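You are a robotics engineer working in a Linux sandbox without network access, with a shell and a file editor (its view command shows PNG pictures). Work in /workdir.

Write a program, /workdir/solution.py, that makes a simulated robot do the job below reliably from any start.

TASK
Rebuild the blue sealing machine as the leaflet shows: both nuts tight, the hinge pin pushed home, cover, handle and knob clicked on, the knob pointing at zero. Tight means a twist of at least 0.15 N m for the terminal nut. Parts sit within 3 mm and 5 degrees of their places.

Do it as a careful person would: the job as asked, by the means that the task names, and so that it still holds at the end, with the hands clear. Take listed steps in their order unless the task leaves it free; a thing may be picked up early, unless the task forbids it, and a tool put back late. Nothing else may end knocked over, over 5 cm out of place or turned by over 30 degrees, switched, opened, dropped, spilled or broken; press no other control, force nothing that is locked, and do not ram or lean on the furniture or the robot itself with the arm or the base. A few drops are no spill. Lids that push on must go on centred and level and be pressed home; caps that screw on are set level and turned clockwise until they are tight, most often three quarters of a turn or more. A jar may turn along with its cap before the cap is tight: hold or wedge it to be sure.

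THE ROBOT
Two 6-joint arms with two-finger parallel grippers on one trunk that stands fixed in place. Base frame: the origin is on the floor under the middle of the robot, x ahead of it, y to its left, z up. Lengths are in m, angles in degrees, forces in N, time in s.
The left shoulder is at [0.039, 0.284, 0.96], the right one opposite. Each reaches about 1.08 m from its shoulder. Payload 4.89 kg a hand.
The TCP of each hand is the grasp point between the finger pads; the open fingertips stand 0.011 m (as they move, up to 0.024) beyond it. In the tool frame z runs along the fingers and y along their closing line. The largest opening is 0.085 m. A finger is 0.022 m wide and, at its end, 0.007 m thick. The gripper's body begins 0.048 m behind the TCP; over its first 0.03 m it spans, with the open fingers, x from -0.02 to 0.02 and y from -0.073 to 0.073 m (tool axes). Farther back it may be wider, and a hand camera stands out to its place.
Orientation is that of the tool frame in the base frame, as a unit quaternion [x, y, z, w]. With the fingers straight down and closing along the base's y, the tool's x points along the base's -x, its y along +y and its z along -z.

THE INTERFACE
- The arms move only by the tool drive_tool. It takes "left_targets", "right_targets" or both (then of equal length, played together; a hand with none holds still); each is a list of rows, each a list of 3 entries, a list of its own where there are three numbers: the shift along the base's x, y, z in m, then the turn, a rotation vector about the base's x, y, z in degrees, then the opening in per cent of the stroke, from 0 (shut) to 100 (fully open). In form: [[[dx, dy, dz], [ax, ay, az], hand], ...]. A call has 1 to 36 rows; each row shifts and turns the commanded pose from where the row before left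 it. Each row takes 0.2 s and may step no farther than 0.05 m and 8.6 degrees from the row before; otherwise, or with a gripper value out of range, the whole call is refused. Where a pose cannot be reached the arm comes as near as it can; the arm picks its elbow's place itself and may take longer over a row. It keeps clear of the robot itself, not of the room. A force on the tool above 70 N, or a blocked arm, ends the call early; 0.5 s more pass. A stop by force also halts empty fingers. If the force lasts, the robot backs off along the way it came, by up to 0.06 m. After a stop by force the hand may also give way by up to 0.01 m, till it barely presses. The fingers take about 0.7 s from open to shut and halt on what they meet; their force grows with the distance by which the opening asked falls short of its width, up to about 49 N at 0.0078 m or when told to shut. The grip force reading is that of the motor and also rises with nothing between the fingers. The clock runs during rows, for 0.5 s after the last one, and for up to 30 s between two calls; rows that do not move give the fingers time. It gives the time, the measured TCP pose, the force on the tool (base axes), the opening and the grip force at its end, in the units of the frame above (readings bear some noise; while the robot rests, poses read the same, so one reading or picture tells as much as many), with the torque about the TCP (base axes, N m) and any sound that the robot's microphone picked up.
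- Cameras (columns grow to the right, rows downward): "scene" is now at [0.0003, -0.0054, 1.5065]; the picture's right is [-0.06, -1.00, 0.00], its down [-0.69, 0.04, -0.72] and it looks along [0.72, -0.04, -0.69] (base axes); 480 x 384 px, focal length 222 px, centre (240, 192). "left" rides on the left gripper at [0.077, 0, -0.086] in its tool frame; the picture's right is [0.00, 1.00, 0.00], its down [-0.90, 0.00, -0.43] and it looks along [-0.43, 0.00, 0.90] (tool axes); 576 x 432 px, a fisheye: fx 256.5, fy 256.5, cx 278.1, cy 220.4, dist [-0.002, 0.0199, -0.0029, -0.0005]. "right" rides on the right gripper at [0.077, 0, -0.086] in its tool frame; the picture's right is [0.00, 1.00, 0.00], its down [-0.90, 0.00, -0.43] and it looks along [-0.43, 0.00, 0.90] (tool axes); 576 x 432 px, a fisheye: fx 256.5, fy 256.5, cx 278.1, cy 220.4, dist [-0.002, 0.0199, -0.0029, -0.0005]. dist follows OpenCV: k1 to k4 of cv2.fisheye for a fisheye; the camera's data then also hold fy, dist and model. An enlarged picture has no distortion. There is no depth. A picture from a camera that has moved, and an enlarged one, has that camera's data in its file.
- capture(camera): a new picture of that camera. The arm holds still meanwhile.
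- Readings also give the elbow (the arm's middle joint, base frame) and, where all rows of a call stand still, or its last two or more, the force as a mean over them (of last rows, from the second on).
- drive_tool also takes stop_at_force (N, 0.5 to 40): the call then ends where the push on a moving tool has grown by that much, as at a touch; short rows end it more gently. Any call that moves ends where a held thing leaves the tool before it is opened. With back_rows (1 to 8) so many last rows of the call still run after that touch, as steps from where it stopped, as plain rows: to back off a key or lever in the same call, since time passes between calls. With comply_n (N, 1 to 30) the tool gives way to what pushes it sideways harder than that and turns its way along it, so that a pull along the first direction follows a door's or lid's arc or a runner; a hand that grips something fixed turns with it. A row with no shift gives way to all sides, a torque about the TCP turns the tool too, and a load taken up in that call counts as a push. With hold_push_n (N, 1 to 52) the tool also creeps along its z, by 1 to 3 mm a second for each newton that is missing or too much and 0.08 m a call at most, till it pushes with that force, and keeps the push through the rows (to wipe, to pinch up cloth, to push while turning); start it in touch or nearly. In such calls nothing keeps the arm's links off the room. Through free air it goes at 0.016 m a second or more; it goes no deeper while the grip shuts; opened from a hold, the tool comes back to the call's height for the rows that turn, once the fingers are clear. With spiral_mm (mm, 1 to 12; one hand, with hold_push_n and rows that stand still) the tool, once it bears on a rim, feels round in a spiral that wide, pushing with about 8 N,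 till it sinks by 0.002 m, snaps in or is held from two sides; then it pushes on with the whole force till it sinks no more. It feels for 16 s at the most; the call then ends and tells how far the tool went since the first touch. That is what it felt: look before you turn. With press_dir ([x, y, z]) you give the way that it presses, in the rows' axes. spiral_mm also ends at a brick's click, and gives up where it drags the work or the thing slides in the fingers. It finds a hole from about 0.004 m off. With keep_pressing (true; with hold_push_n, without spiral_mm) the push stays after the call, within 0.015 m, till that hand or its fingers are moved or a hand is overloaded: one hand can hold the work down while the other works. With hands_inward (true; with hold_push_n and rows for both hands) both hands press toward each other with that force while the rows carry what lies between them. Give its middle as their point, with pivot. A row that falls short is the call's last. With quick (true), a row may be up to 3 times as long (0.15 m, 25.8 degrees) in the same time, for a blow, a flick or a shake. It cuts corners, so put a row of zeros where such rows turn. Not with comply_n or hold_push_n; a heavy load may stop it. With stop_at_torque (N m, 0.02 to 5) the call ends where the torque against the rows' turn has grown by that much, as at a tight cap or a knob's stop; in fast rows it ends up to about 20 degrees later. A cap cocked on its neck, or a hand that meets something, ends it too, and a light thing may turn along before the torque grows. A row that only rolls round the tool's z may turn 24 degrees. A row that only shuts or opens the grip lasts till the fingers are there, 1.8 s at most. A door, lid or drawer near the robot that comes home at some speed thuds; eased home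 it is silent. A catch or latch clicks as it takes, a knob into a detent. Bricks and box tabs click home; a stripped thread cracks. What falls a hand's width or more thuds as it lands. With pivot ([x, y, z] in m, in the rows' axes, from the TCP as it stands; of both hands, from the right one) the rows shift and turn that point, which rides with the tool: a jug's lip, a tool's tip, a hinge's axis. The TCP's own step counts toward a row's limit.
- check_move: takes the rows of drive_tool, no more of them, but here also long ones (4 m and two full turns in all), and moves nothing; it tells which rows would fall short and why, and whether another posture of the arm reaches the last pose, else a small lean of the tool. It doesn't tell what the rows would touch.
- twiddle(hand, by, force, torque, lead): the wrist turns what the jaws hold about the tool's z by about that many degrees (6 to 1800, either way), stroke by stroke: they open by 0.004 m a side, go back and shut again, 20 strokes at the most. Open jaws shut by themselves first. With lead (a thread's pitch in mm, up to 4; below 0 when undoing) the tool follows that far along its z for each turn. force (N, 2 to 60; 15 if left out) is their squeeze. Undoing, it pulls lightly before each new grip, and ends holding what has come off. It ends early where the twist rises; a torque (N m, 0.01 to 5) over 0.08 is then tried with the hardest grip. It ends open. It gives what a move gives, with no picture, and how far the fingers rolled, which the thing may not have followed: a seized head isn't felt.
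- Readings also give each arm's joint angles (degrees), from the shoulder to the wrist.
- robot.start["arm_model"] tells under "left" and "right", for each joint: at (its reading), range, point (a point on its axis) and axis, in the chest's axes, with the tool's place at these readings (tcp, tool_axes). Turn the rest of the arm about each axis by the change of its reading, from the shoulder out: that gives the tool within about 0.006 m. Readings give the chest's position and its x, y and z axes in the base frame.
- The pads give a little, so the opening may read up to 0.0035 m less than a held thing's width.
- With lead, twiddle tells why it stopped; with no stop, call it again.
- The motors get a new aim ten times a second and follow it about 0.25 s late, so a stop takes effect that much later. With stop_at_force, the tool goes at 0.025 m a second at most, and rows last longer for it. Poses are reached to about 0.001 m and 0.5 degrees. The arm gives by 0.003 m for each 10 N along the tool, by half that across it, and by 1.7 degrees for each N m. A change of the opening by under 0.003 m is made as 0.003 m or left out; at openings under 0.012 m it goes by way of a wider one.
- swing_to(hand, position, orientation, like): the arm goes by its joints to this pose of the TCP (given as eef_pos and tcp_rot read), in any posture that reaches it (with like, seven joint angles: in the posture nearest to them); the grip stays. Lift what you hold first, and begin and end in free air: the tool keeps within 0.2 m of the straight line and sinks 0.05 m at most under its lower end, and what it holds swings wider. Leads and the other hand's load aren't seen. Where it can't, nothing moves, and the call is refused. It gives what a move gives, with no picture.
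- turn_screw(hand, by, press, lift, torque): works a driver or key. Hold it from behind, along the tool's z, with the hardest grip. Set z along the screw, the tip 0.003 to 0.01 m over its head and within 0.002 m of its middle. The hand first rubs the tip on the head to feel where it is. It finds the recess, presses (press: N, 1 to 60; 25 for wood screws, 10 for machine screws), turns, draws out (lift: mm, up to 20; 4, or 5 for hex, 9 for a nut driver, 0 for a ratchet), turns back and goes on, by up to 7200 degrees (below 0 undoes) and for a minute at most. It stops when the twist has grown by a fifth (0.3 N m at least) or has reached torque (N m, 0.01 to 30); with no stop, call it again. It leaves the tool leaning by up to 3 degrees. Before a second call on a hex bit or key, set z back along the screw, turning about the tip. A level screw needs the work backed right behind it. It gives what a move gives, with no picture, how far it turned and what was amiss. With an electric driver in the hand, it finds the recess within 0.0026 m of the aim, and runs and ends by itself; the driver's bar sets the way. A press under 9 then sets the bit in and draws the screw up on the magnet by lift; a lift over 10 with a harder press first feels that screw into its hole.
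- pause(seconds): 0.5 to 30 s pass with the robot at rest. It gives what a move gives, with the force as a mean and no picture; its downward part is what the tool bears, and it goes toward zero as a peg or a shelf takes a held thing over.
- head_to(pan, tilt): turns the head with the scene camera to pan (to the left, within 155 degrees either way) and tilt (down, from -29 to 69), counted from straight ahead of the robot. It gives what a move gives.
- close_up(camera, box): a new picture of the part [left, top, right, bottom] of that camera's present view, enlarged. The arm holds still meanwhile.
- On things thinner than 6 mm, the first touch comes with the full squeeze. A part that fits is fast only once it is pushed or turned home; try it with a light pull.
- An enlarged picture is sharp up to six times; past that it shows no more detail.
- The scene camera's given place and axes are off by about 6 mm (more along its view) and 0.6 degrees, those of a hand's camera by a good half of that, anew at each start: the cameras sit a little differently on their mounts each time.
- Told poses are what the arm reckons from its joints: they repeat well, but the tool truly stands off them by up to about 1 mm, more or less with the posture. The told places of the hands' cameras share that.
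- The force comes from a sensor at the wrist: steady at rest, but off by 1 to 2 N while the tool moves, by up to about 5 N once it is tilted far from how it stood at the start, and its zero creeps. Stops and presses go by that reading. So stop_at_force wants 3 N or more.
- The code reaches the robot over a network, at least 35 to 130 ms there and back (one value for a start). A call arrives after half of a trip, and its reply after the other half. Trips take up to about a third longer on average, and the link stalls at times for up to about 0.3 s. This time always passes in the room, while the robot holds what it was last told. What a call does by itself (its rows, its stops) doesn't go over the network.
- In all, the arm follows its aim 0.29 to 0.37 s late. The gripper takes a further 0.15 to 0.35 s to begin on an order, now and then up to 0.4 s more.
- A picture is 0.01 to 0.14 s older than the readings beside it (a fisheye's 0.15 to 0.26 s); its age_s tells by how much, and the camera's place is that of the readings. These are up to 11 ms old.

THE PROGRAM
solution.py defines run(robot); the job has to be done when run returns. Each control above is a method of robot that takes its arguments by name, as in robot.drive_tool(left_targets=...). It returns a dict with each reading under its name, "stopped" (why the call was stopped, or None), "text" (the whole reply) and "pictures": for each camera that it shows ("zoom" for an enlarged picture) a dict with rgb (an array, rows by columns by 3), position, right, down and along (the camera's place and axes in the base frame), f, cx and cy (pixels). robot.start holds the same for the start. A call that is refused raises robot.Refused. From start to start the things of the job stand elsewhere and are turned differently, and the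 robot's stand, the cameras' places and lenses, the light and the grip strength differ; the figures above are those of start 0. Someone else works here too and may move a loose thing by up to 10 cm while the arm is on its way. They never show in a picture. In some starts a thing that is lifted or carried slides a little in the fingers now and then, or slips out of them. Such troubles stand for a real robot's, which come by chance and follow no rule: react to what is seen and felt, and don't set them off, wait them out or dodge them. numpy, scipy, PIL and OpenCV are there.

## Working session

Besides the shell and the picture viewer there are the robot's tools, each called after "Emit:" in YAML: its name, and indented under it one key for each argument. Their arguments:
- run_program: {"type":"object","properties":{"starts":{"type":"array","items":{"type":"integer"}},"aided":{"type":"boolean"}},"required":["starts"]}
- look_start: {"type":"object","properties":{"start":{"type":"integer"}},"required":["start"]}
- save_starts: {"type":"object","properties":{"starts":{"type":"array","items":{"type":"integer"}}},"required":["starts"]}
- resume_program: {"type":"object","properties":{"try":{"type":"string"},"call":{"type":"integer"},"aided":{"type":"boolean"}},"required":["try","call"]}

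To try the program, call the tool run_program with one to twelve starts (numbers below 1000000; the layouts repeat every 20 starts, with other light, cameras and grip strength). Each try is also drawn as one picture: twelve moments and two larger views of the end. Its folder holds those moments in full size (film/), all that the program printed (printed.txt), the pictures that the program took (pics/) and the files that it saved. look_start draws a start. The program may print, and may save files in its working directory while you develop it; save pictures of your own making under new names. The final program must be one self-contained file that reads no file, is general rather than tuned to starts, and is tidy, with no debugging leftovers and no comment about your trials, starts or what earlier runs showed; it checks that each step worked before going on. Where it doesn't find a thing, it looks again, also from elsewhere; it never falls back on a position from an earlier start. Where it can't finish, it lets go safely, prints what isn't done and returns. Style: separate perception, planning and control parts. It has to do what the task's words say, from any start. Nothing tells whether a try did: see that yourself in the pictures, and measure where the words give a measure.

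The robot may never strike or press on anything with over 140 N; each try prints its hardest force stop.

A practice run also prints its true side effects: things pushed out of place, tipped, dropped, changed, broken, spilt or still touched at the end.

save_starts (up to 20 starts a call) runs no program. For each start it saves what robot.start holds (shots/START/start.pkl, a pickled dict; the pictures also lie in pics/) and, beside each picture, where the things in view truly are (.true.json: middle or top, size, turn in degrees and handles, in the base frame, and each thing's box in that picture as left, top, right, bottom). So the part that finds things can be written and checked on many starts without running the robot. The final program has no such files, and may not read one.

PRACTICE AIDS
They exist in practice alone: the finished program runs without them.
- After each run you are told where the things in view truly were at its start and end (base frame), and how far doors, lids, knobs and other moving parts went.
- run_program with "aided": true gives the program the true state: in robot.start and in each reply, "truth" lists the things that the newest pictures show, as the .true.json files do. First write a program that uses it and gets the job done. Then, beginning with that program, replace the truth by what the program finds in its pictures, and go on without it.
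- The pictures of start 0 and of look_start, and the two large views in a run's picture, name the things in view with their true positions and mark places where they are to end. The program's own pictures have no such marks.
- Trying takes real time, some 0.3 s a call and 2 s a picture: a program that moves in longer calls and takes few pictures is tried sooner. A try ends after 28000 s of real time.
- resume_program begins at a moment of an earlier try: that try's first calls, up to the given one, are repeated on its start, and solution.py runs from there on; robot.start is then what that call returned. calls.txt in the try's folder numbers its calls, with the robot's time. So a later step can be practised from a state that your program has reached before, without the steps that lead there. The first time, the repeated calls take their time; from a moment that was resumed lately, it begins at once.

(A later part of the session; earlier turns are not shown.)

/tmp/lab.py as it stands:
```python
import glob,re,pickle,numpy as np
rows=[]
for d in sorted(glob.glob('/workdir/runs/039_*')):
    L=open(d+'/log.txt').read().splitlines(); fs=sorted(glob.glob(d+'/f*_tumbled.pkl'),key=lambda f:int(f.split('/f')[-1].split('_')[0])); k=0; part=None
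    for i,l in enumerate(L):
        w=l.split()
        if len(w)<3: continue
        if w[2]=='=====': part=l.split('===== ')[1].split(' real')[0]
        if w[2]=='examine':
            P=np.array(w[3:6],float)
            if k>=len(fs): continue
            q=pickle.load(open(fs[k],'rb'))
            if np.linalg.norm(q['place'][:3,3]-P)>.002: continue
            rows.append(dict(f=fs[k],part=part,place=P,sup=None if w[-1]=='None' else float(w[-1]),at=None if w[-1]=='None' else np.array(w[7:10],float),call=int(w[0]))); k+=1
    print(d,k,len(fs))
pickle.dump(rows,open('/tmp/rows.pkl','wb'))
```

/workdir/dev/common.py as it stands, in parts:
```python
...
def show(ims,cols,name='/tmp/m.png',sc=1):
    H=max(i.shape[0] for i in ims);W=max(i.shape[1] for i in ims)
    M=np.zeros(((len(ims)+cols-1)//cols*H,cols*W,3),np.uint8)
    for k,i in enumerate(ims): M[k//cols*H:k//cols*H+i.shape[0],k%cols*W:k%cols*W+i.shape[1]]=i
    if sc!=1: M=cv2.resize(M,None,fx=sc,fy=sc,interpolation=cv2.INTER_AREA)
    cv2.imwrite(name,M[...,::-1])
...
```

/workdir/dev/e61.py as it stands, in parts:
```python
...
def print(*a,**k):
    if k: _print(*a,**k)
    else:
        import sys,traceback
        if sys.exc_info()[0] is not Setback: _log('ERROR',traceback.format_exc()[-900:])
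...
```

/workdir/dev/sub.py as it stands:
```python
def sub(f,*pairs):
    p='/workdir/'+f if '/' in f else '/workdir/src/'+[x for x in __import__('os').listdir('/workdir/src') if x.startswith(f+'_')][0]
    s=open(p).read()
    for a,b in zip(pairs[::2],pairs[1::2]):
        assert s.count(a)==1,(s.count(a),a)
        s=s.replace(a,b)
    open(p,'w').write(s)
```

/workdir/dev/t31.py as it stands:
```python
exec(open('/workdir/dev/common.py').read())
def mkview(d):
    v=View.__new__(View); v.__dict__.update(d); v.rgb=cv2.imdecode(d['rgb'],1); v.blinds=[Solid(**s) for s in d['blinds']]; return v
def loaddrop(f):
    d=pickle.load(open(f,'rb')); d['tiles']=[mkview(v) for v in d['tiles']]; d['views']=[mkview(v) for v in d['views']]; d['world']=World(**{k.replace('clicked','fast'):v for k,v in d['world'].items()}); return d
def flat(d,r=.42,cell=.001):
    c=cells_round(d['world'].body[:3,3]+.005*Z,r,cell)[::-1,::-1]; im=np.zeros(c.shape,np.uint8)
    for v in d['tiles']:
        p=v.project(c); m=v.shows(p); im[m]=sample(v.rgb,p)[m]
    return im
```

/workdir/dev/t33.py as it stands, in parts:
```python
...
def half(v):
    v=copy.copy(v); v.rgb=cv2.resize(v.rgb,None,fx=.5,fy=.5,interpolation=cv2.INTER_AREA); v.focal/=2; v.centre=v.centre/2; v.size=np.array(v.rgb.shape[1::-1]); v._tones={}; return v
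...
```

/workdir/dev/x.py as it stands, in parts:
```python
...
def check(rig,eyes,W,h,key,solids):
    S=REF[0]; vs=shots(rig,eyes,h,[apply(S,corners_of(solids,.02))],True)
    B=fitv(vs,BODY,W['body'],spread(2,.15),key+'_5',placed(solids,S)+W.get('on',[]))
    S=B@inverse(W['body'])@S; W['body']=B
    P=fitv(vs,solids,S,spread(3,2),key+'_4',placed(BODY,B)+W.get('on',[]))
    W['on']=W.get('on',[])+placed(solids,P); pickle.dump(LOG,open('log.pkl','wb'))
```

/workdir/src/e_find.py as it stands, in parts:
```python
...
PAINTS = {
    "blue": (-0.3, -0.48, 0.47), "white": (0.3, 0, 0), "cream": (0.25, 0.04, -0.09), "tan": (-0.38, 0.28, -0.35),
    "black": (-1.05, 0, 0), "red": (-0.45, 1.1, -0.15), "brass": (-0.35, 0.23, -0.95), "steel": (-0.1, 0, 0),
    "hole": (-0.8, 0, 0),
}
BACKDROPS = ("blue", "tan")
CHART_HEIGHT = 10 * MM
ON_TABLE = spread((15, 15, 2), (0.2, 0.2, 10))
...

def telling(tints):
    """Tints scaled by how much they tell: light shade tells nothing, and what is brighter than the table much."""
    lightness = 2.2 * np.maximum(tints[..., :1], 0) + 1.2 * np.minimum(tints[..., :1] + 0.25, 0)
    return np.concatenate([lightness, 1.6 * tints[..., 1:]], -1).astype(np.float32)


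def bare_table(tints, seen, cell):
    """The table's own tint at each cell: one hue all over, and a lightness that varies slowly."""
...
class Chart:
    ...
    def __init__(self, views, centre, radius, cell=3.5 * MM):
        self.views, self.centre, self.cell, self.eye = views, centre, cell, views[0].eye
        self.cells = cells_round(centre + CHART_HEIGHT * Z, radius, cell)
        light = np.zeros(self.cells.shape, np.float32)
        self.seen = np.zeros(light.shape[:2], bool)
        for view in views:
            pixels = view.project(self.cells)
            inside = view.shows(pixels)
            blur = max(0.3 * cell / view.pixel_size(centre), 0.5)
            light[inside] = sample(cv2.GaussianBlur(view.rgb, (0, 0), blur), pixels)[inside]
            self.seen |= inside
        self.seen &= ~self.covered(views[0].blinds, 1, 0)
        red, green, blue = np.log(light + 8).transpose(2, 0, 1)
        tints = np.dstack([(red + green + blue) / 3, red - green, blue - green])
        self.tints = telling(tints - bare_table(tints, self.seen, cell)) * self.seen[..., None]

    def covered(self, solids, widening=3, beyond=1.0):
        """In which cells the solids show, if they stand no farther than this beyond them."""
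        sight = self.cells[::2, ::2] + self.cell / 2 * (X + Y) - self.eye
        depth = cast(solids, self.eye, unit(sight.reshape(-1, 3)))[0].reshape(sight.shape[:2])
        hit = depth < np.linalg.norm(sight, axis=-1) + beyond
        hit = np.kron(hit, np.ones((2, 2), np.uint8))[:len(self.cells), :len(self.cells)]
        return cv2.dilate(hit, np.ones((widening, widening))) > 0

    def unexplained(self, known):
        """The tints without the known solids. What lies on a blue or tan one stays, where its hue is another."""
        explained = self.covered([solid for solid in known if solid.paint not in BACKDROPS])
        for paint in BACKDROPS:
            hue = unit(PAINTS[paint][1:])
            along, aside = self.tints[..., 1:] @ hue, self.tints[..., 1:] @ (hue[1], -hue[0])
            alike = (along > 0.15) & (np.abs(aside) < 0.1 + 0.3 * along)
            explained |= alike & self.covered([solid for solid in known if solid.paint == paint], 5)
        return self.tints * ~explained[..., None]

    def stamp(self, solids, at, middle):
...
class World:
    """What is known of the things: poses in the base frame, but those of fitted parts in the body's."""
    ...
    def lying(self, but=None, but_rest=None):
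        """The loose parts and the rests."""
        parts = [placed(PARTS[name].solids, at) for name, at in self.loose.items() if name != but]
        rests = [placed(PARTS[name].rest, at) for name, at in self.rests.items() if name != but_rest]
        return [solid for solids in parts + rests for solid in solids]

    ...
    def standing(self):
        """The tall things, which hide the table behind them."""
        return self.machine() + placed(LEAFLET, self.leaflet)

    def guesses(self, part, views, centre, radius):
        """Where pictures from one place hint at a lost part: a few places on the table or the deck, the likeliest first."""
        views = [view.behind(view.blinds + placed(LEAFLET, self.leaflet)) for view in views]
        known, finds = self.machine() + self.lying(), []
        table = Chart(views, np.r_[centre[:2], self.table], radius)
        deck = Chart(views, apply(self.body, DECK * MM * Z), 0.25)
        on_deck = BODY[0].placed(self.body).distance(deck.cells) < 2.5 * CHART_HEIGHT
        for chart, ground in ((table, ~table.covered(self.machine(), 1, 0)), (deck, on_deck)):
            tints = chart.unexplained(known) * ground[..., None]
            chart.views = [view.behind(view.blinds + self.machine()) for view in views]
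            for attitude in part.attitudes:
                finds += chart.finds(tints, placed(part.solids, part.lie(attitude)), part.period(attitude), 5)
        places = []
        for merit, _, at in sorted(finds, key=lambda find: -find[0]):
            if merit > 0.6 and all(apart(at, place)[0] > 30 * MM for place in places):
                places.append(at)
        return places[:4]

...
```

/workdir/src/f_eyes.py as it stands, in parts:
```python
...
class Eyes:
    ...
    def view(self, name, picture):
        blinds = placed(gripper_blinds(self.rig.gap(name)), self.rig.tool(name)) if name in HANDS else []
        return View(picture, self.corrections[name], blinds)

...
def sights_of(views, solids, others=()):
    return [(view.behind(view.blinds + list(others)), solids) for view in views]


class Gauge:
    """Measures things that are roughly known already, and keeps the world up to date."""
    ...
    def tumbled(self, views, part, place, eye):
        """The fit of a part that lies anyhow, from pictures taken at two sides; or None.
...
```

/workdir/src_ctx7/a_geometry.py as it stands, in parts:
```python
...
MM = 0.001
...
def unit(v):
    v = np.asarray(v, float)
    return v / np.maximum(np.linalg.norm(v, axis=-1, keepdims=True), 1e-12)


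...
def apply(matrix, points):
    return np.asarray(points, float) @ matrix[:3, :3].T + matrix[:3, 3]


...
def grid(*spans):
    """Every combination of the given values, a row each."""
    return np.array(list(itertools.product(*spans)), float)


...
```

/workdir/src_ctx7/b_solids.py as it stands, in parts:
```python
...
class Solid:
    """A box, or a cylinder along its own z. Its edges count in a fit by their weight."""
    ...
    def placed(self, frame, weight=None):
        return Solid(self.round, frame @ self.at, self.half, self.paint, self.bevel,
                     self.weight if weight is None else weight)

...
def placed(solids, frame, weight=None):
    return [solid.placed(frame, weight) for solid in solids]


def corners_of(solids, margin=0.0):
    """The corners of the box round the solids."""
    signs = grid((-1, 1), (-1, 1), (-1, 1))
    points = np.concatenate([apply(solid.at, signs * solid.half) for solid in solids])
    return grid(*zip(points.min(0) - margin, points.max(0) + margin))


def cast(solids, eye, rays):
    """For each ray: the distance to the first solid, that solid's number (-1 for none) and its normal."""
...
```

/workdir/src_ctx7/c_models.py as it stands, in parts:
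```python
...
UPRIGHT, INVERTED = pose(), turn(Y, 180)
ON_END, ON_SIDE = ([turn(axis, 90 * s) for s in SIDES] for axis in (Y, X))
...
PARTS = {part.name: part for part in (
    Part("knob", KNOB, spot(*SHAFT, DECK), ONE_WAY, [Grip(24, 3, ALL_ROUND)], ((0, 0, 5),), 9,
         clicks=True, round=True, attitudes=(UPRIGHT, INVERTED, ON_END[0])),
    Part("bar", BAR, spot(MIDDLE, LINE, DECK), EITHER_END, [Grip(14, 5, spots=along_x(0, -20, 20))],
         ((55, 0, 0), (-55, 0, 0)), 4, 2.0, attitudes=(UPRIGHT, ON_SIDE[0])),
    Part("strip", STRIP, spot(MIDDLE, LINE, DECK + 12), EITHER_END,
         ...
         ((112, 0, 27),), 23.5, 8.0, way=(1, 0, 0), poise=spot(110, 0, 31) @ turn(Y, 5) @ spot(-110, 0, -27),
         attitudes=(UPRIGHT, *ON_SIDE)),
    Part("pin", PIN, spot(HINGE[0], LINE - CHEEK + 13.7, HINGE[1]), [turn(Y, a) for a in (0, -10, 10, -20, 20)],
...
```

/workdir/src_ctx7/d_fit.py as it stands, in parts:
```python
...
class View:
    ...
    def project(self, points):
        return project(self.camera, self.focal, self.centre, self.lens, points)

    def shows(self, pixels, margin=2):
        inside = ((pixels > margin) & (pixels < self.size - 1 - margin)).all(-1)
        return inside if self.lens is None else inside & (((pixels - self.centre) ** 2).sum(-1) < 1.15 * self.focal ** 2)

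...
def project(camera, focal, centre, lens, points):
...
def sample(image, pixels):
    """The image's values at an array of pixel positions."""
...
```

View /tmp/m1.jpg

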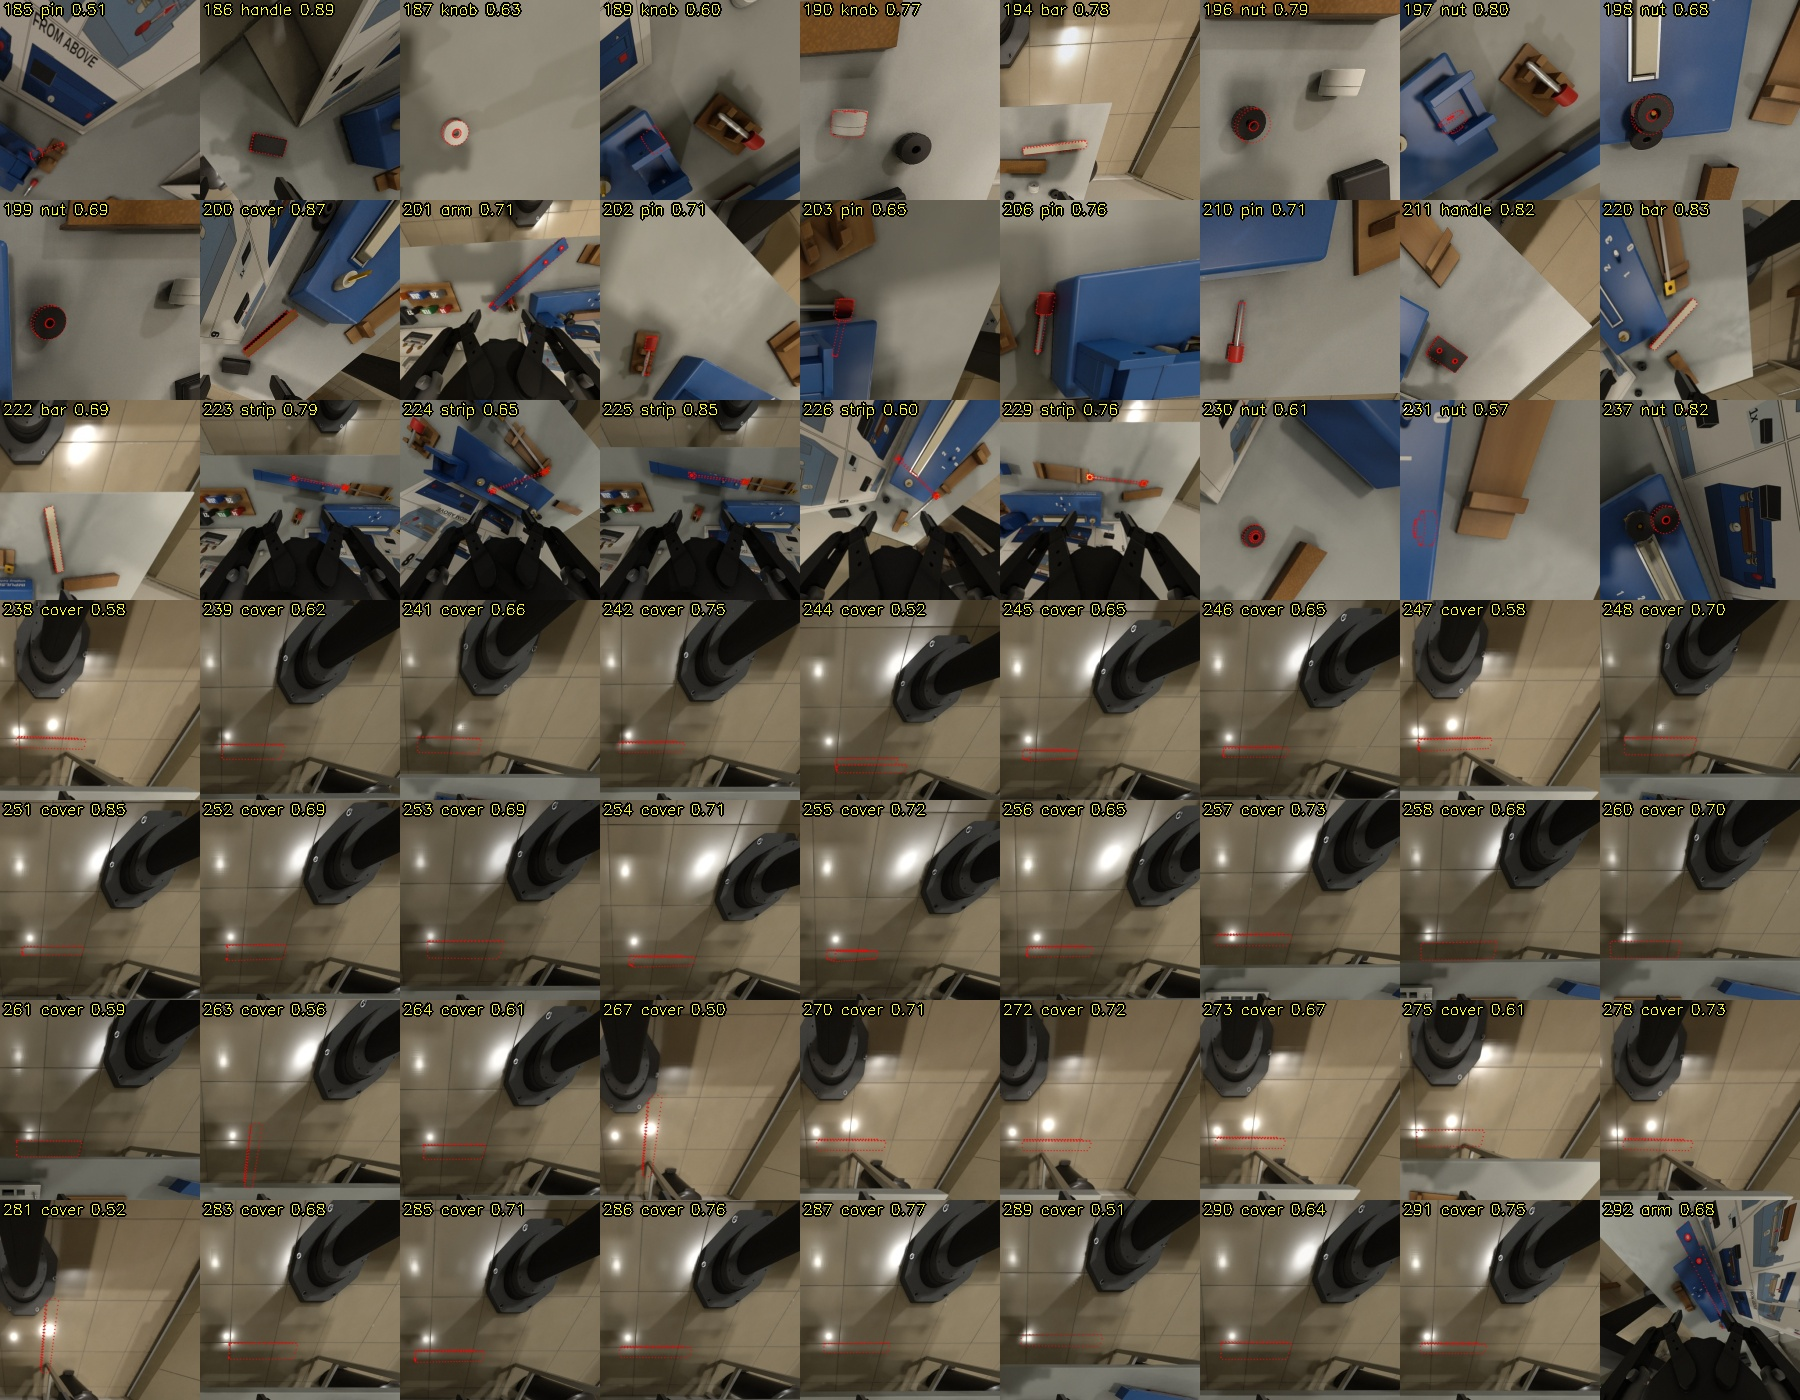

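```bash
cd /workdir
cat > dev/t40.py <<'E'
exec(open('/workdir/dev/t31.py').read())
from multiprocessing import Pool
rows=pickle.load(open('/tmp/rows.pkl','rb'))
TRUE=[0,1,3,4,24,25,31,32,39,40,138,139,140,141,142,148,149,154,155,160,165,166,167,169,186,187,190,194,196,198,199,200,201,202,203,206,210,211,220,222,223,225,229,230,237,292,293,294,295,301,302,303,304,310,315,316,322,325,330,336,337,338,341,365,366,367,368,373,390,391,392]
FALSE=[2,7,8,12,13,16,17,21,23,34,35,37,45,46,49,64,86,108,151,157,158,163,171,174,182,185,189,197,224,226,231,238,242,251,263,270,281,328,331,343,344,346,362,375,377,387]
def loadt(i):
    d=pickle.load(open(rows[i]['f'],'rb')); d['views']=[mkview(v) for v in d['views']]; d['world']=World(**d['world']); d['part']=PARTS[d['name']]; return d
def one(i):
    d=loadt(i); G=Gauge(None,d['world']); G.log=[]; t=time.time(); G.tumbled(d['views'],d['part'],d['place'],d['eye'])
    return i,[(f.at,f.support,f.count,r) for f,r,_ in G.log],time.time()-t
if __name__=='__main__' and sys.argv[0].endswith('t40.py'):
    cv2.setNumThreads(1); R=Pool(2).map(one,TRUE+FALSE,1); pickle.dump({i:h for i,h,t in R},open('/tmp/hyp.pkl','wb')); print(np.mean([t for i,h,t in R]),max(t for i,h,t in R))
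E
python3 - <<'E'
exec(open('/workdir/dev/sub.py').read())
sub('c',"attitudes=(UPRIGHT, *ON_SIDE)),","attitudes=(UPRIGHT, INVERTED, *ON_SIDE)),")
E
cp /tmp/rows.pkl dev/rows.pkl; export OMP_NUM_THREADS=1 OPENBLAS_NUM_THREADS=1; time python3 dev/t40.py 2>&1|tail
```

```text
Still running in the background as job /tmp/bash_jobs.1000/f1a2b28ecdb9 (pid 5473).
```

```bash
cd /workdir && python3 - <<'E'
import pickle,glob,cv2,numpy as np
# table colour in hand cameras, from the "loose" fit pictures of the bar
for d in sorted(glob.glob('runs/03[689]_*')):
    out=[]
    for f in sorted(glob.glob(d+'/f*_loose.pkl'))[:3:2]:
        sl=pickle.load(open(f,'rb'))[0]; im=cv2.imdecode(sl[0][0]['rgb'],1)[120:260,170:390].reshape(-1,3).astype(float)
        l=np.log(im+8); t=np.c_[l.mean(1),l[:,0]-l[:,1],l[:,2]-l[:,1]]; m=(np.hypot(t[:,1],t[:,2])<.17)&(t[:,0]>4.3)
        out.append('%3.0f..%3.0f %+.2f %+.2f'%(*(np.exp(np.percentile(t[m,0],(15,90)))-8),*np.median(t[m,1:],axis=0)))
    print(d[5:],' | '.join(out))
E
```

```text
036_start1  76..114 -0.07 -0.03 |  78..114 -0.07 -0.03
036_start12  68..110 +0.01 -0.09 |  77..114 +0.02 -0.10
036_start13  83..111 +0.04 -0.10 |  98..145 +0.04 -0.08
036_start2  86..118 +0.00 -0.09 |  82..111 +0.00 -0.09
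036_start3  73..123 -0.04 -0.08 |  93..144 -0.03 -0.07
036_start6  70..121 -0.02 -0.08 |  78..119 -0.02 -0.10
036_start7 105..147 +0.01 -0.08 | 110..157 +0.01 -0.08
036_start8  69..148 -0.09 -0.06 |  68..147 -0.09 -0.06
038_start24  83..101 -0.03 -0.07 |  87..152 -0.02 -0.08
038_start25  90..149 -0.01 -0.08 |  83..137 -0.01 -0.06
038_start27  85..112 -0.03 -0.06 |  87..112 -0.02 -0.06
038_start29  72..148 -0.05 -0.03 |  69..142 -0.05 -0.06
038_start30  86..121 +0.00 -0.08 |  98..139 +0.00 -0.07
038_start33 115..152 +0.02 -0.09 | 134..177 +0.03 -0.07
038_start34  80..115 -0.04 -0.05 |  97..143 -0.03 -0.08
038_start35  75..125 -0.02 -0.09 | 118..171 -0.01 -0.06
038_start36  77..110 +0.03 -0.11 |  98..123 +0.00 -0.08
038_start37  96..128 -0.04 -0.04 | 102..153 -0.01 -0.04
038_start38  69.. 83 +0.01 -0.15 |  74.. 98 +0.01 -0.15
038_start39 103..141 -0.01 -0.11 | 111..189 +0.00 -0.10
039_start1  76..112 -0.07 -0.03 |  76..104 -0.07 -0.03
039_start12  69..108 +0.01 -0.09 |  73..107 +0.01 -0.09
039_start13  85..109 +0.04 -0.09 |  88..111 +0.04 -0.10
039_start18  87..130 +0.05 -0.14 | 101..151 +0.04 -0.13
039_start2  86..118 +0.00 -0.09 |  83..117 +0.00 -0.08
039_start3  74..125 -0.03 -0.08 |  89..138 -0.03 -0.07
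039_start6  69..126 -0.02 -0.08 |  72..113 -0.01 -0.12
039_start8  71..139 -0.09 -0.05 |  79..133 -0.09 -0.04
```

```bash
cd /workdir && cat /tmp/bash_jobs.1000/f1a2b28ecdb9/stdout; cat > dev/t41.py <<'E'
exec(open('/workdir/dev/t40.py').read())
H=pickle.load(open('/tmp/hyp.pkl','rb'))
def tints_of(rgb):
    red, green, blue = np.moveaxis(np.log(rgb + 8.0), -1, 0)
    return np.stack([(red + green + blue) / 3, red - green, blue - green], -1)
def grey_of(view):
    tints = tints_of(view.rgb[::8, ::8]).reshape(-1, 3)
    return np.median(np.r_[tints[(tints[:, 0] > 4.3) & (np.hypot(tints[:, 1], tints[:, 2]+.05) < 0.17)], [(4.8, 0, -0.05)] * 50], axis=0)
def stats(view,solids,at):
    corners=corners_of(solids,5*MM); points=apply(at,grid(*(np.arange(a,b,2.5*MM) for a,b in zip(corners[0],corners[-1]))))
    rays=unit(points-view.eye); pixels=view.project(points)
    depth,index,_=cast(placed(solids,at),view.eye,rays); seen=view.shows(pixels)&(cast(view.blinds,view.eye,rays)[0]>depth-2*MM)
    t=tints_of(sample(cv2.GaussianBlur(view.rgb,(0,0),1.5),pixels))-grey_of(view)
    return t,index,seen
import collections
D=collections.defaultdict(list); S={}
for i in TRUE+FALSE:
    d=loadt(i); W=d['world']; part=d['part']; S[i]=[]
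    for at,sup,n,rise in H[i]:
        if sup>.4: S[i].append((at,sup,n,rise,[stats(v,s,at) for v,s in sights_of(d['views'],part.solids,W.standing()+W.lying())]))
    if i in TRUE:
        h=max(S[i],key=lambda h:h[2]*(h[1]-.35-.08*(h[3]>0)))
        for t,index,seen in h[4]:
            P=np.array([s.paint for s in part.solids]+[''])[index]
            for p in set(P)-{''}:
                if (seen&(P==p)).sum()>20: D[part.name.split()[-1],p].append(np.median(t[seen&(P==p)],axis=0))
for k,v in sorted(D.items()): print(k,len(v),*[' '.join('%5.2f'%x for x in r)+' |' for r in np.percentile(v,(0,15,50,85,100),axis=0).T],PAINTS[k[1]])
pickle.dump(S,open('/tmp/S.pkl','wb'))
E
export OMP_NUM_THREADS=1 OPENBLAS_NUM_THREADS=1; time python3 dev/t41.py 2>&1|tail -30
```

```text
12.931379756356916 41.1818106174469
('arm', np.str_('black')) 5 -1.10 -1.03 -0.71 -0.62 -0.51 | -0.50 -0.47 -0.45 -0.38 -0.34 |  0.42  0.46  0.49  0.56  0.56 | (-1.05, 0, 0)
('arm', np.str_('blue')) 14 -1.04 -0.92 -0.61 -0.36 -0.26 | -0.47 -0.42 -0.39 -0.27 -0.22 |  0.35  0.36  0.47  0.50  0.51 | (-0.3, -0.48, 0.47)
('arm', np.str_('hole')) 9 -1.52 -1.42 -0.72 -0.41 -0.34 | -0.61 -0.46 -0.37 -0.16 -0.10 |  0.22  0.29  0.48  0.57  0.61 | (-0.8, 0, 0)
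('arm', np.str_('red')) 10 -1.50 -0.96 -0.64 -0.42 -0.21 |  0.03  0.36  0.46  0.74  0.83 | -0.21 -0.17 -0.09  0.01  0.12 | (-0.45, 1.1, -0.15)
('arm', np.str_('steel')) 14 -1.08 -0.82 -0.53  0.11  0.24 | -0.21 -0.06 -0.02  0.02  0.34 |  0.00  0.04  0.10  0.23  0.31 | (-0.1, 0, 0)
('bar', np.str_('cream')) 18 -0.14  0.01  0.16  0.23  0.46 | -0.02  0.03  0.04  0.05  0.05 | -0.14 -0.11 -0.09 -0.09  0.03 | (0.25, 0.04, -0.09)
('cover', np.str_('tan')) 18 -1.01 -0.81 -0.66 -0.58 -0.39 |  0.22  0.31  0.34  0.35  0.37 | -0.57 -0.54 -0.52 -0.45 -0.23 | (-0.38, 0.28, -0.35)
('handle', np.str_('black')) 8 -1.20 -1.11 -0.95 -0.76 -0.72 |  0.02  0.02  0.02  0.03  0.05 | -0.02  0.00  0.01  0.02  0.02 | (-1.05, 0, 0)
('handle', np.str_('hole')) 4 -2.09 -2.03 -1.65 -1.31 -1.28 |  0.02  0.02  0.04  0.05  0.06 | -0.01 -0.00  0.00  0.01  0.01 | (-0.8, 0, 0)
('knob', np.str_('black')) 7 -0.51 -0.30  0.17  0.41  0.42 |  0.01  0.01  0.02  0.02  0.03 | -0.03 -0.02  0.01  0.01  0.01 | (-1.05, 0, 0)
('knob', np.str_('steel')) 6 -0.63 -0.53 -0.21 -0.14 -0.07 |  0.02  0.03  0.03  0.03  0.03 | -0.10 -0.07 -0.03 -0.01 -0.01 | (-0.1, 0, 0)
('knob', np.str_('white')) 16 -0.06  0.03  0.25  0.37  0.43 |  0.01  0.01  0.02  0.02  0.02 | -0.03 -0.02 -0.01  0.01  0.02 | (0.3, 0, 0)
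('nut', np.str_('black')) 34 -1.79 -1.39 -1.08 -0.69 -0.42 | -0.01  0.01  0.02  0.04  0.05 | -0.03 -0.01  0.01  0.02  0.03 | (-1.05, 0, 0)
('nut', np.str_('hole')) 31 -2.38 -2.02 -1.78 -1.51 -0.89 | -0.05 -0.01  0.02  0.09  0.25 | -0.47 -0.09 -0.01  0.02  0.22 | (-0.8, 0, 0)
('pin', np.str_('red')) 14 -1.28 -1.22 -0.95 -0.73 -0.66 |  0.97  1.04  1.08  1.20  1.32 | -0.17 -0.14 -0.06 -0.04  0.02 | (-0.45, 1.1, -0.15)
('pin', np.str_('steel')) 12 -0.92 -0.65 -0.47 -0.14  0.08 | -0.03 -0.00  0.01  0.08  0.22 | -0.21 -0.05  0.00  0.02  0.05 | (-0.1, 0, 0)
('strip', np.str_('brass')) 20 -0.72 -0.56 -0.48 -0.31  0.14 |  0.01  0.12  0.18  0.21  0.23 | -0.78 -0.68 -0.58 -0.36  0.01 | (-0.35, 0.23, -0.95)
('strip', np.str_('hole')) 20 -0.91 -0.80 -0.65 -0.17 -0.04 |  0.07  0.16  0.22  0.25  0.28 | -1.10 -0.95 -0.81 -0.42 -0.20 | (-0.8, 0, 0)
('strip', np.str_('steel')) 19 -0.70 -0.55 -0.33  0.02  0.14 | -0.11 -0.04 -0.00  0.03  0.08 | -0.09 -0.02  0.01  0.14  0.27 | (-0.1, 0, 0)
real	1m25.406s
user	1m23.891s
sys	0m2.526s
```

```bash
cd /workdir && cat > dev/t42.py <<'E'
exec(open('/workdir/dev/t40.py').read())
S=pickle.load(open('/tmp/S.pkl','rb'))
PAINTS.update(tan=(-.38,.31,-.44))
def resembles(tints, paint):
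    lightness, *hue = PAINTS[paint]
    if np.hypot(*hue) > 0.3:
        along, aside = tints[..., 1:] @ unit(hue), tints[..., 1:] @ unit((hue[1], -hue[0]))
        return (along > 0.3) & (np.abs(aside) < 0.1 + 0.2 * along)
    low, high = (-0.3, 9) if lightness > 0 else (-9, -0.35) if lightness < -0.5 else (-9, 9)
    return (np.linalg.norm(tints[..., 1:] - hue, axis=-1) < 0.15) & (low < tints[..., 0]) & (tints[..., 0] < high)
def lik(part,st):
    out=[]
    for t,index,seen in st:
        good=np.any([(index==k)&resembles(t,s.paint) for k,s in enumerate(part.solids)],0)
        diff=np.linalg.norm(t-np.median(t[index<0],axis=0),axis=1)>.12
        out.append((good&seen&diff)[index>=0].mean())
    return np.mean(out)
for name,ids in (('T',TRUE),('F',FALSE)):
    o=[]
    for i in ids:
        part=PARTS[rows[i]['part']]
        hs=[(n*(sup-.35-.08*(rise>0)),lik(part,st),sup,rise,at) for at,sup,n,rise,st in S[i] if sup>.42]
        h=max(hs,key=lambda h:(h[0]*h[1] if name=='T' else h[1])); h0=max(hs,key=lambda h:h[0])
        o.append((h[1],'%d%s l%.0f s%.0f%s'%(i,part.name.split()[-1][:3],h[1]*100,h[2]*100,'*r%d/%d u%.0f/%.0f'%(h[3],h0[3],h[4][2,2],h0[4][2,2]) if h is not h0 and name=='T' else '')))
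    print(name,', '.join(s for l,s in sorted(o,reverse=name=='F') if (l>.15 if name=='F' else l<.8 or '*' in s)))
E
export OMP_NUM_THREADS=1 OPENBLAS_NUM_THREADS=1; time python3 dev/t42.py 2>&1|tail -30
```

```text
T 225str l20 s85, 223str l24 s79, 366str l33 s66*r0/6 u1/1, 203pin l38 s65, 302str l41 s67, 155str l56 s72, 39str l62 s84, 310cov l64 s79, 229str l67 s76, 315cov l71 s82*r6/26 u0/-0, 210pin l72 s71, 202pin l72 s71, 206pin l73 s76, 367str l73 s68, 3str l74 s92, 167arm l76 s61, 165nut l77 s80, 25arm l77 s82, 341kno l77 s51, 330str l77 s86, 392arm l79 s66, 0kno l80 s83, 325bar l86 s81*r6/16 u0/1, 365bar l90 s94*r26/6 u1/1, 166cov l94 s91*r6/0 u1/1, 338cov l95 s91*r16/0 u1/1
F 171pin l75 s51, 151kno l53 s51, 35bar l45 s44, 17nut l45 s50, 37bar l43 s69, 346kno l42 s43, 328str l41 s51, 377nut l33 s64, 2str l33 s63, 362bar l33 s52, 375nut l32 s52, 224str l31 s49, 226str l29 s55, 331str l26 s52, 64nut l22 s50, 86nut l21 s56, 185pin l21 s42, 387nut l20 s42, 174pin l16 s45
real	0m2.074s
user	0m1.690s
sys	0m0.382s
```

```bash
cd /workdir && python3 - <<'E'
exec(open('/workdir/dev/sub.py').read())
sub('e','''"tan": (-0.38, 0.28, -0.35),''','''"tan": (-0.38, 0.29, -0.39),''',
'''BACKDROPS = ("blue", "tan")
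''','''GREY = (4.8, 0.0, -0.05)
''',
'''def telling(tints):''','''def tints_of(rgb):
    red, green, blue = np.moveaxis(np.log(rgb + 8.0), -1, 0)
    return np.stack([(red + green + blue) / 3, red - green, blue - green], -1)


def resembles(tints, paint):
    """Which tints may be those of a paint, in light or in shade."""
    lightness, *hue = PAINTS[paint]
    if np.hypot(*hue) > 0.3:
        along, aside = tints[..., 1:] @ unit(hue), tints[..., 1:] @ unit((hue[1], -hue[0]))
        return (along > 0.25) & (np.abs(aside) < 0.1 + 0.2 * along)
    low, high = (-0.3, 9) if lightness > 0 else (-9, -0.35) if lightness < -0.5 else (-9, 9)
    return (np.linalg.norm(tints[..., 1:] - hue, axis=-1) < 0.15) & (low < tints[..., 0]) & (tints[..., 0] < high)


def likeness(view, solids, at):
    """The share of a shape's picture that is in sight, shows its paints and differs from what lies round it."""
    corners, whole = corners_of(solids, 5 * MM), tints_of(view.rgb[::8, ::8]).reshape(-1, 3)
    points = apply(at, grid(*(np.arange(low, high, 3 * MM) for low, high in zip(corners[0], corners[-1]))))
    rays, pixels = unit(points - view.eye), view.project(points)
    greys = whole[(whole[:, 0] > GREY[0] - 0.5) & (np.linalg.norm((whole - GREY)[:, 1:], axis=1) < 0.17)]
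    tints = tints_of(sample(cv2.GaussianBlur(view.rgb, (0, 0), 1.2), pixels)) - np.median([*greys] + [GREY] * 50, axis=0)
    depth, index, _ = cast(placed(solids, at), view.eye, rays)
    in_sight = view.shows(pixels) & (cast(view.blinds, view.eye, rays)[0] > depth - 2 * MM)
    painted = np.any([(index == number) & resembles(tints, solid.paint) for number, solid in enumerate(solids)], axis=0)
    distinct = np.linalg.norm(tints - np.median(tints[index < 0], axis=0), axis=1) > 0.12
    return (in_sight & painted & distinct)[index >= 0].mean()


def telling(tints):''',
'''        red, green, blue = np.log(light + 8).transpose(2, 0, 1)
        tints = np.dstack([(red + green + blue) / 3, red - green, blue - green])
        self.tints = telling(tints - bare_table(tints, self.seen, cell)) * self.seen[..., None]
''','''        self.colours = tints_of(light) - bare_table(tints_of(light), self.seen, cell)
        self.tints = telling(self.colours) * self.seen[..., None]
''',
'''    def unexplained(self, known):
        """The tints without the known solids. What lies on a blue or tan one stays, where its hue is another."""
        explained = self.covered([solid for solid in known if solid.paint not in BACKDROPS])
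        for paint in BACKDROPS:
            hue = unit(PAINTS[paint][1:])
            along, aside = self.tints[..., 1:] @ hue, self.tints[..., 1:] @ (hue[1], -hue[0])
            alike = (along > 0.15) & (np.abs(aside) < 0.1 + 0.3 * along)
            explained |= alike & self.covered([solid for solid in known if solid.paint == paint], 5)
        return self.tints * ~explained[..., None]
''','''    def unexplained(self, sought, known):
        """The tints that may be those of the sought solids, but not where known ones of such a paint show."""
        kept = [resembles(self.colours, paint)
                & ~self.covered([solid for solid in known if resembles(np.array(PAINTS[solid.paint]), paint)])
                for paint in {solid.paint for solid in sought if np.median(solid.half) > 2 * MM and solid.half.min() > 0.2 * MM}]
        return self.tints * np.any(kept, axis=0)[..., None]
''',
'''chart.unexplained(known)''','''chart.unexplained(part.solids, known)''')
E
cat > dev/t43.py <<'E'
exec(open('/workdir/dev/t31.py').read())
from multiprocessing import Pool
import collections
def one(f):
    sl,guess,belief,a,k,fit=pickle.load(open(f,'rb')); v=mkview(sl[0][0]); so=[Solid(**s) for s in sl[0][1]]
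    return f,so[0].paint+str(len(so)),fit['support'],likeness(v,so,fit['at'])
cv2.setNumThreads(1); R=Pool(2).map(one,glob.glob('/workdir/runs/03[89]_*/f*_loose.pkl'),8); pickle.dump(R,open('/tmp/R.pkl','wb'))
D=collections.defaultdict(list)
for f,k,s,l in R: D[k].append((s,l,f.split('/runs/0')[1].replace('_start','s').replace('_loose.pkl','')))
for k,v in D.items():
    print(k,len(v),'038 lik pct',np.percentile([l for s,l,f in v if s>.5 and f[:2]=='38'] or [0],(0,5,50)).round(2),'| low sup, high lik:',' '.join('%s(%.0f,%.0f)'%(f,s*100,l*100) for s,l,f in v if s<.5 and l>.4)[:330],'| high sup, low lik:',' '.join('%s(%.0f,%.0f)'%(f,s*100,l*100) for s,l,f in v if s>.5 and l<.4)[:200])
E
export OMP_NUM_THREADS=1 OPENBLAS_NUM_THREADS=1; time python3 dev/t43.py 2>&1|tail -30
```

```text
black4 237 038 lik pct [0.77 0.8  0.99] | low sup, high lik: 39s1/f058(17,51) | high sup, low lik: 39s12/f067(78,35) 39s12/f097(60,9) 39s12/f118(58,8) 39s12/f108(100,1) 39s12/f180(57,8) 39s1/f087(100,0) 39s1/f088(71,0)
steel8 125 038 lik pct [0.75 0.77 0.82] | low sup, high lik: 39s2/f048(40,70) 39s2/f036(30,57) 39s8/f083(34,68) | high sup, low lik: 
white4 81 038 lik pct [0.05 0.16 0.7 ] | low sup, high lik:  | high sup, low lik: 39s3/f008(87,20) 39s8/f014(58,6) 39s8/f025(50,23) 39s8/f009(78,4) 39s8/f008(78,37) 39s8/f007(68,35) 39s8/f022(89,5) 39s8/f020(87,33) 38s29/f009(91,34) 39s1/f013(92,22) 39s6/f011(57,25) 39s6/f019(57,14
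red8 62 038 lik pct [0.83 0.85 0.9 ] | low sup, high lik: 39s18/f092(38,86) 39s18/f094(46,88) 39s18/f096(45,87) | high sup, low lik: 
blue9 53 038 lik pct [0.79 0.83 0.95] | low sup, high lik:  | high sup, low lik: 
cream1 78 038 lik pct [0.88 0.9  0.99] | low sup, high lik: 38s34/f015(44,60) | high sup, low lik: 39s12/f032(53,13) 39s12/f028(59,17) 39s12/f031(58,12) 39s12/f029(53,26) 39s12/f033(56,10) 39s12/f030(54,22)
tan3 110 038 lik pct [0.93 0.94 0.99] | low sup, high lik:  | high sup, low lik: 39s2/f127(56,0) 39s2/f144(71,1) 39s2/f124(69,0) 39s2/f149(69,2) 39s2/f122(68,0) 39s2/f150(54,1) 39s2/f191(57,0) 39s2/f139(51,0) 39s2/f188(53,0) 39s2/f138(52,0) 39s2/f192(52,0) 39s2/f126(71,0) 39s2/f12
steel5 40 038 lik pct [0. 0. 0.] | low sup, high lik:  | high sup, low lik: 39s2/f053(77,32) 39s2/f039(68,26) 39s2/f044(85,20) 39s2/f038(59,27) 39s2/f043(81,22) 39s2/f042(77,20) 39s8/f079(58,31) 39s8/f078(60,31)
red3 32 038 lik pct [0.93 0.93 0.94] | low sup, high lik: 39s18/f110(43,48) 39s18/f122(27,52) 39s18/f105(46,45) | high sup, low lik: 
real	0m20.177s
user	0m37.970s
sys	0m1.221s
```

```bash
cd /workdir && ./lg 039_start12 | awk '$1>=436 && $1<=520' | grep -v TRUE | cut -c1-150 | head -24; ./lg 039_start6 | sed -n '/===== knob/,/===== bar/p' | grep -v TRUE | cut -c1-150 | sed -n 7,26p
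```

```text
 436  848   shut gap 22.0 force 49
 437  849    ! drive_tool stopped: stopped in row 4 (left hand): the held thing left the tool; the commanded pose is now the measured one heard: None
 437  849 SETBACK the left arm was stopped (stopped in row 4 (left hand): the held thing left the tool; the commanded pose is now the measured one)
 449  880  examine 0.696 -0.227 0.730 -> 0.694 -0.228 0.742 -175 up 0.0 -0.0 -1.0 sup 0.63
 455  902  examine 0.710 -0.215 0.780 -> 0.730 -0.200 0.820 176 up 1.0 -0.0 -0.2 sup 0.50
 462  930  examine 0.758 0.020 0.780 -> 0.766 -0.009 0.814 76 up 1.0 0.0 0.1 sup 0.58
 475  972  examine 0.689 -0.225 0.730 -> 0.694 -0.228 0.743 152 up -0.0 0.0 -1.0 sup 0.68
 475  972  plan right lean 38 yaw -180 at 0 0 1 cost 0.0 spare 16 src 0.694 -0.228 0.743 152 up -0.0 0.0 -1.0 STAGE 0.656 0.045 0.742 120 up 1.0 0.0 0
 478  994    f077_loose d 0.0 0.0 0.0 0.0 0.0 0.0 sup 0.00 n 0
 487 1014  examine 0.694 -0.228 0.730 -> 0.694 -0.228 0.742 163 up 0.0 -0.0 -1.0 sup 0.64
 493 1035  examine 0.726 -0.233 0.780 -> None
 507 1079  examine 0.690 -0.226 0.730 -> 0.694 -0.228 0.742 -171 up 0.0 -0.0 -1.0 sup 0.67
 507 1079  plan right lean 30 yaw -180 at 0 0 1 cost 0.0 spare 16 src 0.694 -0.228 0.742 -171 up 0.0 -0.0 -1.0 STAGE 0.623 -0.003 0.742 150 up 1.0 0.0
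 510 1099    f081_loose d -0.0 0.0 0.0 0.0 0.0 0.0 sup 0.00 n 0
 520 1120  examine 0.694 -0.228 0.730 -> 0.694 -0.228 0.743 178 up 0.0 -0.0 -1.0 sup 0.66
 520 1120  plan right lean 38 yaw -180 at 0 0 1 cost 0.0 spare 16 src 0.694 -0.228 0.743 178 up 0.0 -0.0 -1.0 STAGE 0.656 0.045 0.742 120 up 1.0 0.0 0
  42   72 DROP 6/23
  44   73 SETBACK dropped
  56  104  examine 0.854 -0.159 0.729 -> 0.852 -0.150 0.742 108 up 1.0 0.0 0.0 sup 0.74
  56  104  plan right lean 30 yaw -180 at -0 0 12 cost 0.0 spare 16 src 0.852 -0.150 0.742 108 up 1.0 0.0 0.0 STAGE 0.495 0.008 0.728 90 up 0.0 0.0 1.
  61  130    f010_loose d -1.0 0.3 0.6 -0.0 0.0 -1.9 sup 0.60 n 41
  64  132    f011_loose d 1.4 0.3 -1.1 -0.0 0.0 -1.8 sup 0.57 n 39
  67  135    f012_loose d -3.2 -0.9 -2.7 0.0 -0.0 -0.3 sup 0.49 n 41
  78  164  examine 0.854 -0.158 0.728 -> 0.852 -0.150 0.742 100 up 1.0 0.0 0.0 sup 0.73
  78  164  plan right lean 30 yaw -180 at -0 0 12 cost 0.0 spare 16 src 0.852 -0.150 0.742 100 up 1.0 0.0 0.0 STAGE 0.495 0.008 0.728 90 up 0.0 0.0 1.
  83  189    f014_loose d 1.3 0.9 -0.8 -0.0 -0.0 -4.4 sup 0.57 n 41
  86  192    f015_loose d -2.8 -0.9 -2.3 -0.0 0.0 4.9 sup 0.45 n 41
  97  220  examine 0.854 -0.158 0.728 -> 0.852 -0.151 0.742 107 up 1.0 0.0 0.0 sup 0.76
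  97  220  plan right lean 30 yaw -180 at -0 0 12 cost 0.0 spare 16 src 0.852 -0.151 0.742 107 up 1.0 0.0 0.0 STAGE 0.495 0.008 0.728 90 up 0.0 0.0 1.
 102  244    f017_loose d 2.8 0.7 -1.9 -0.0 0.0 -2.0 sup 0.66 n 39
 105  246    f018_loose d -3.7 -0.6 -1.7 0.0 -0.0 2.6 sup 0.57 n 41
 108  248    f019_loose d 2.4 -0.1 -1.6 -0.0 0.0 -0.7 sup 0.57 n 39
 111  251    f020_loose d 0.7 -0.1 -0.9 -0.0 0.0 -2.0 sup 0.59 n 39
 112  253    ! drive_tool stopped: stopped in row 1 (right hand): the force on the tool changed by as much as was asked; the commanded pose now lies o
 114  256   shut gap 23.6 force 43
 118  265    f021_held d 0.3 -0.2 0.7 -0.0 -0.2 -0.2 sup 0.56 n 35
```

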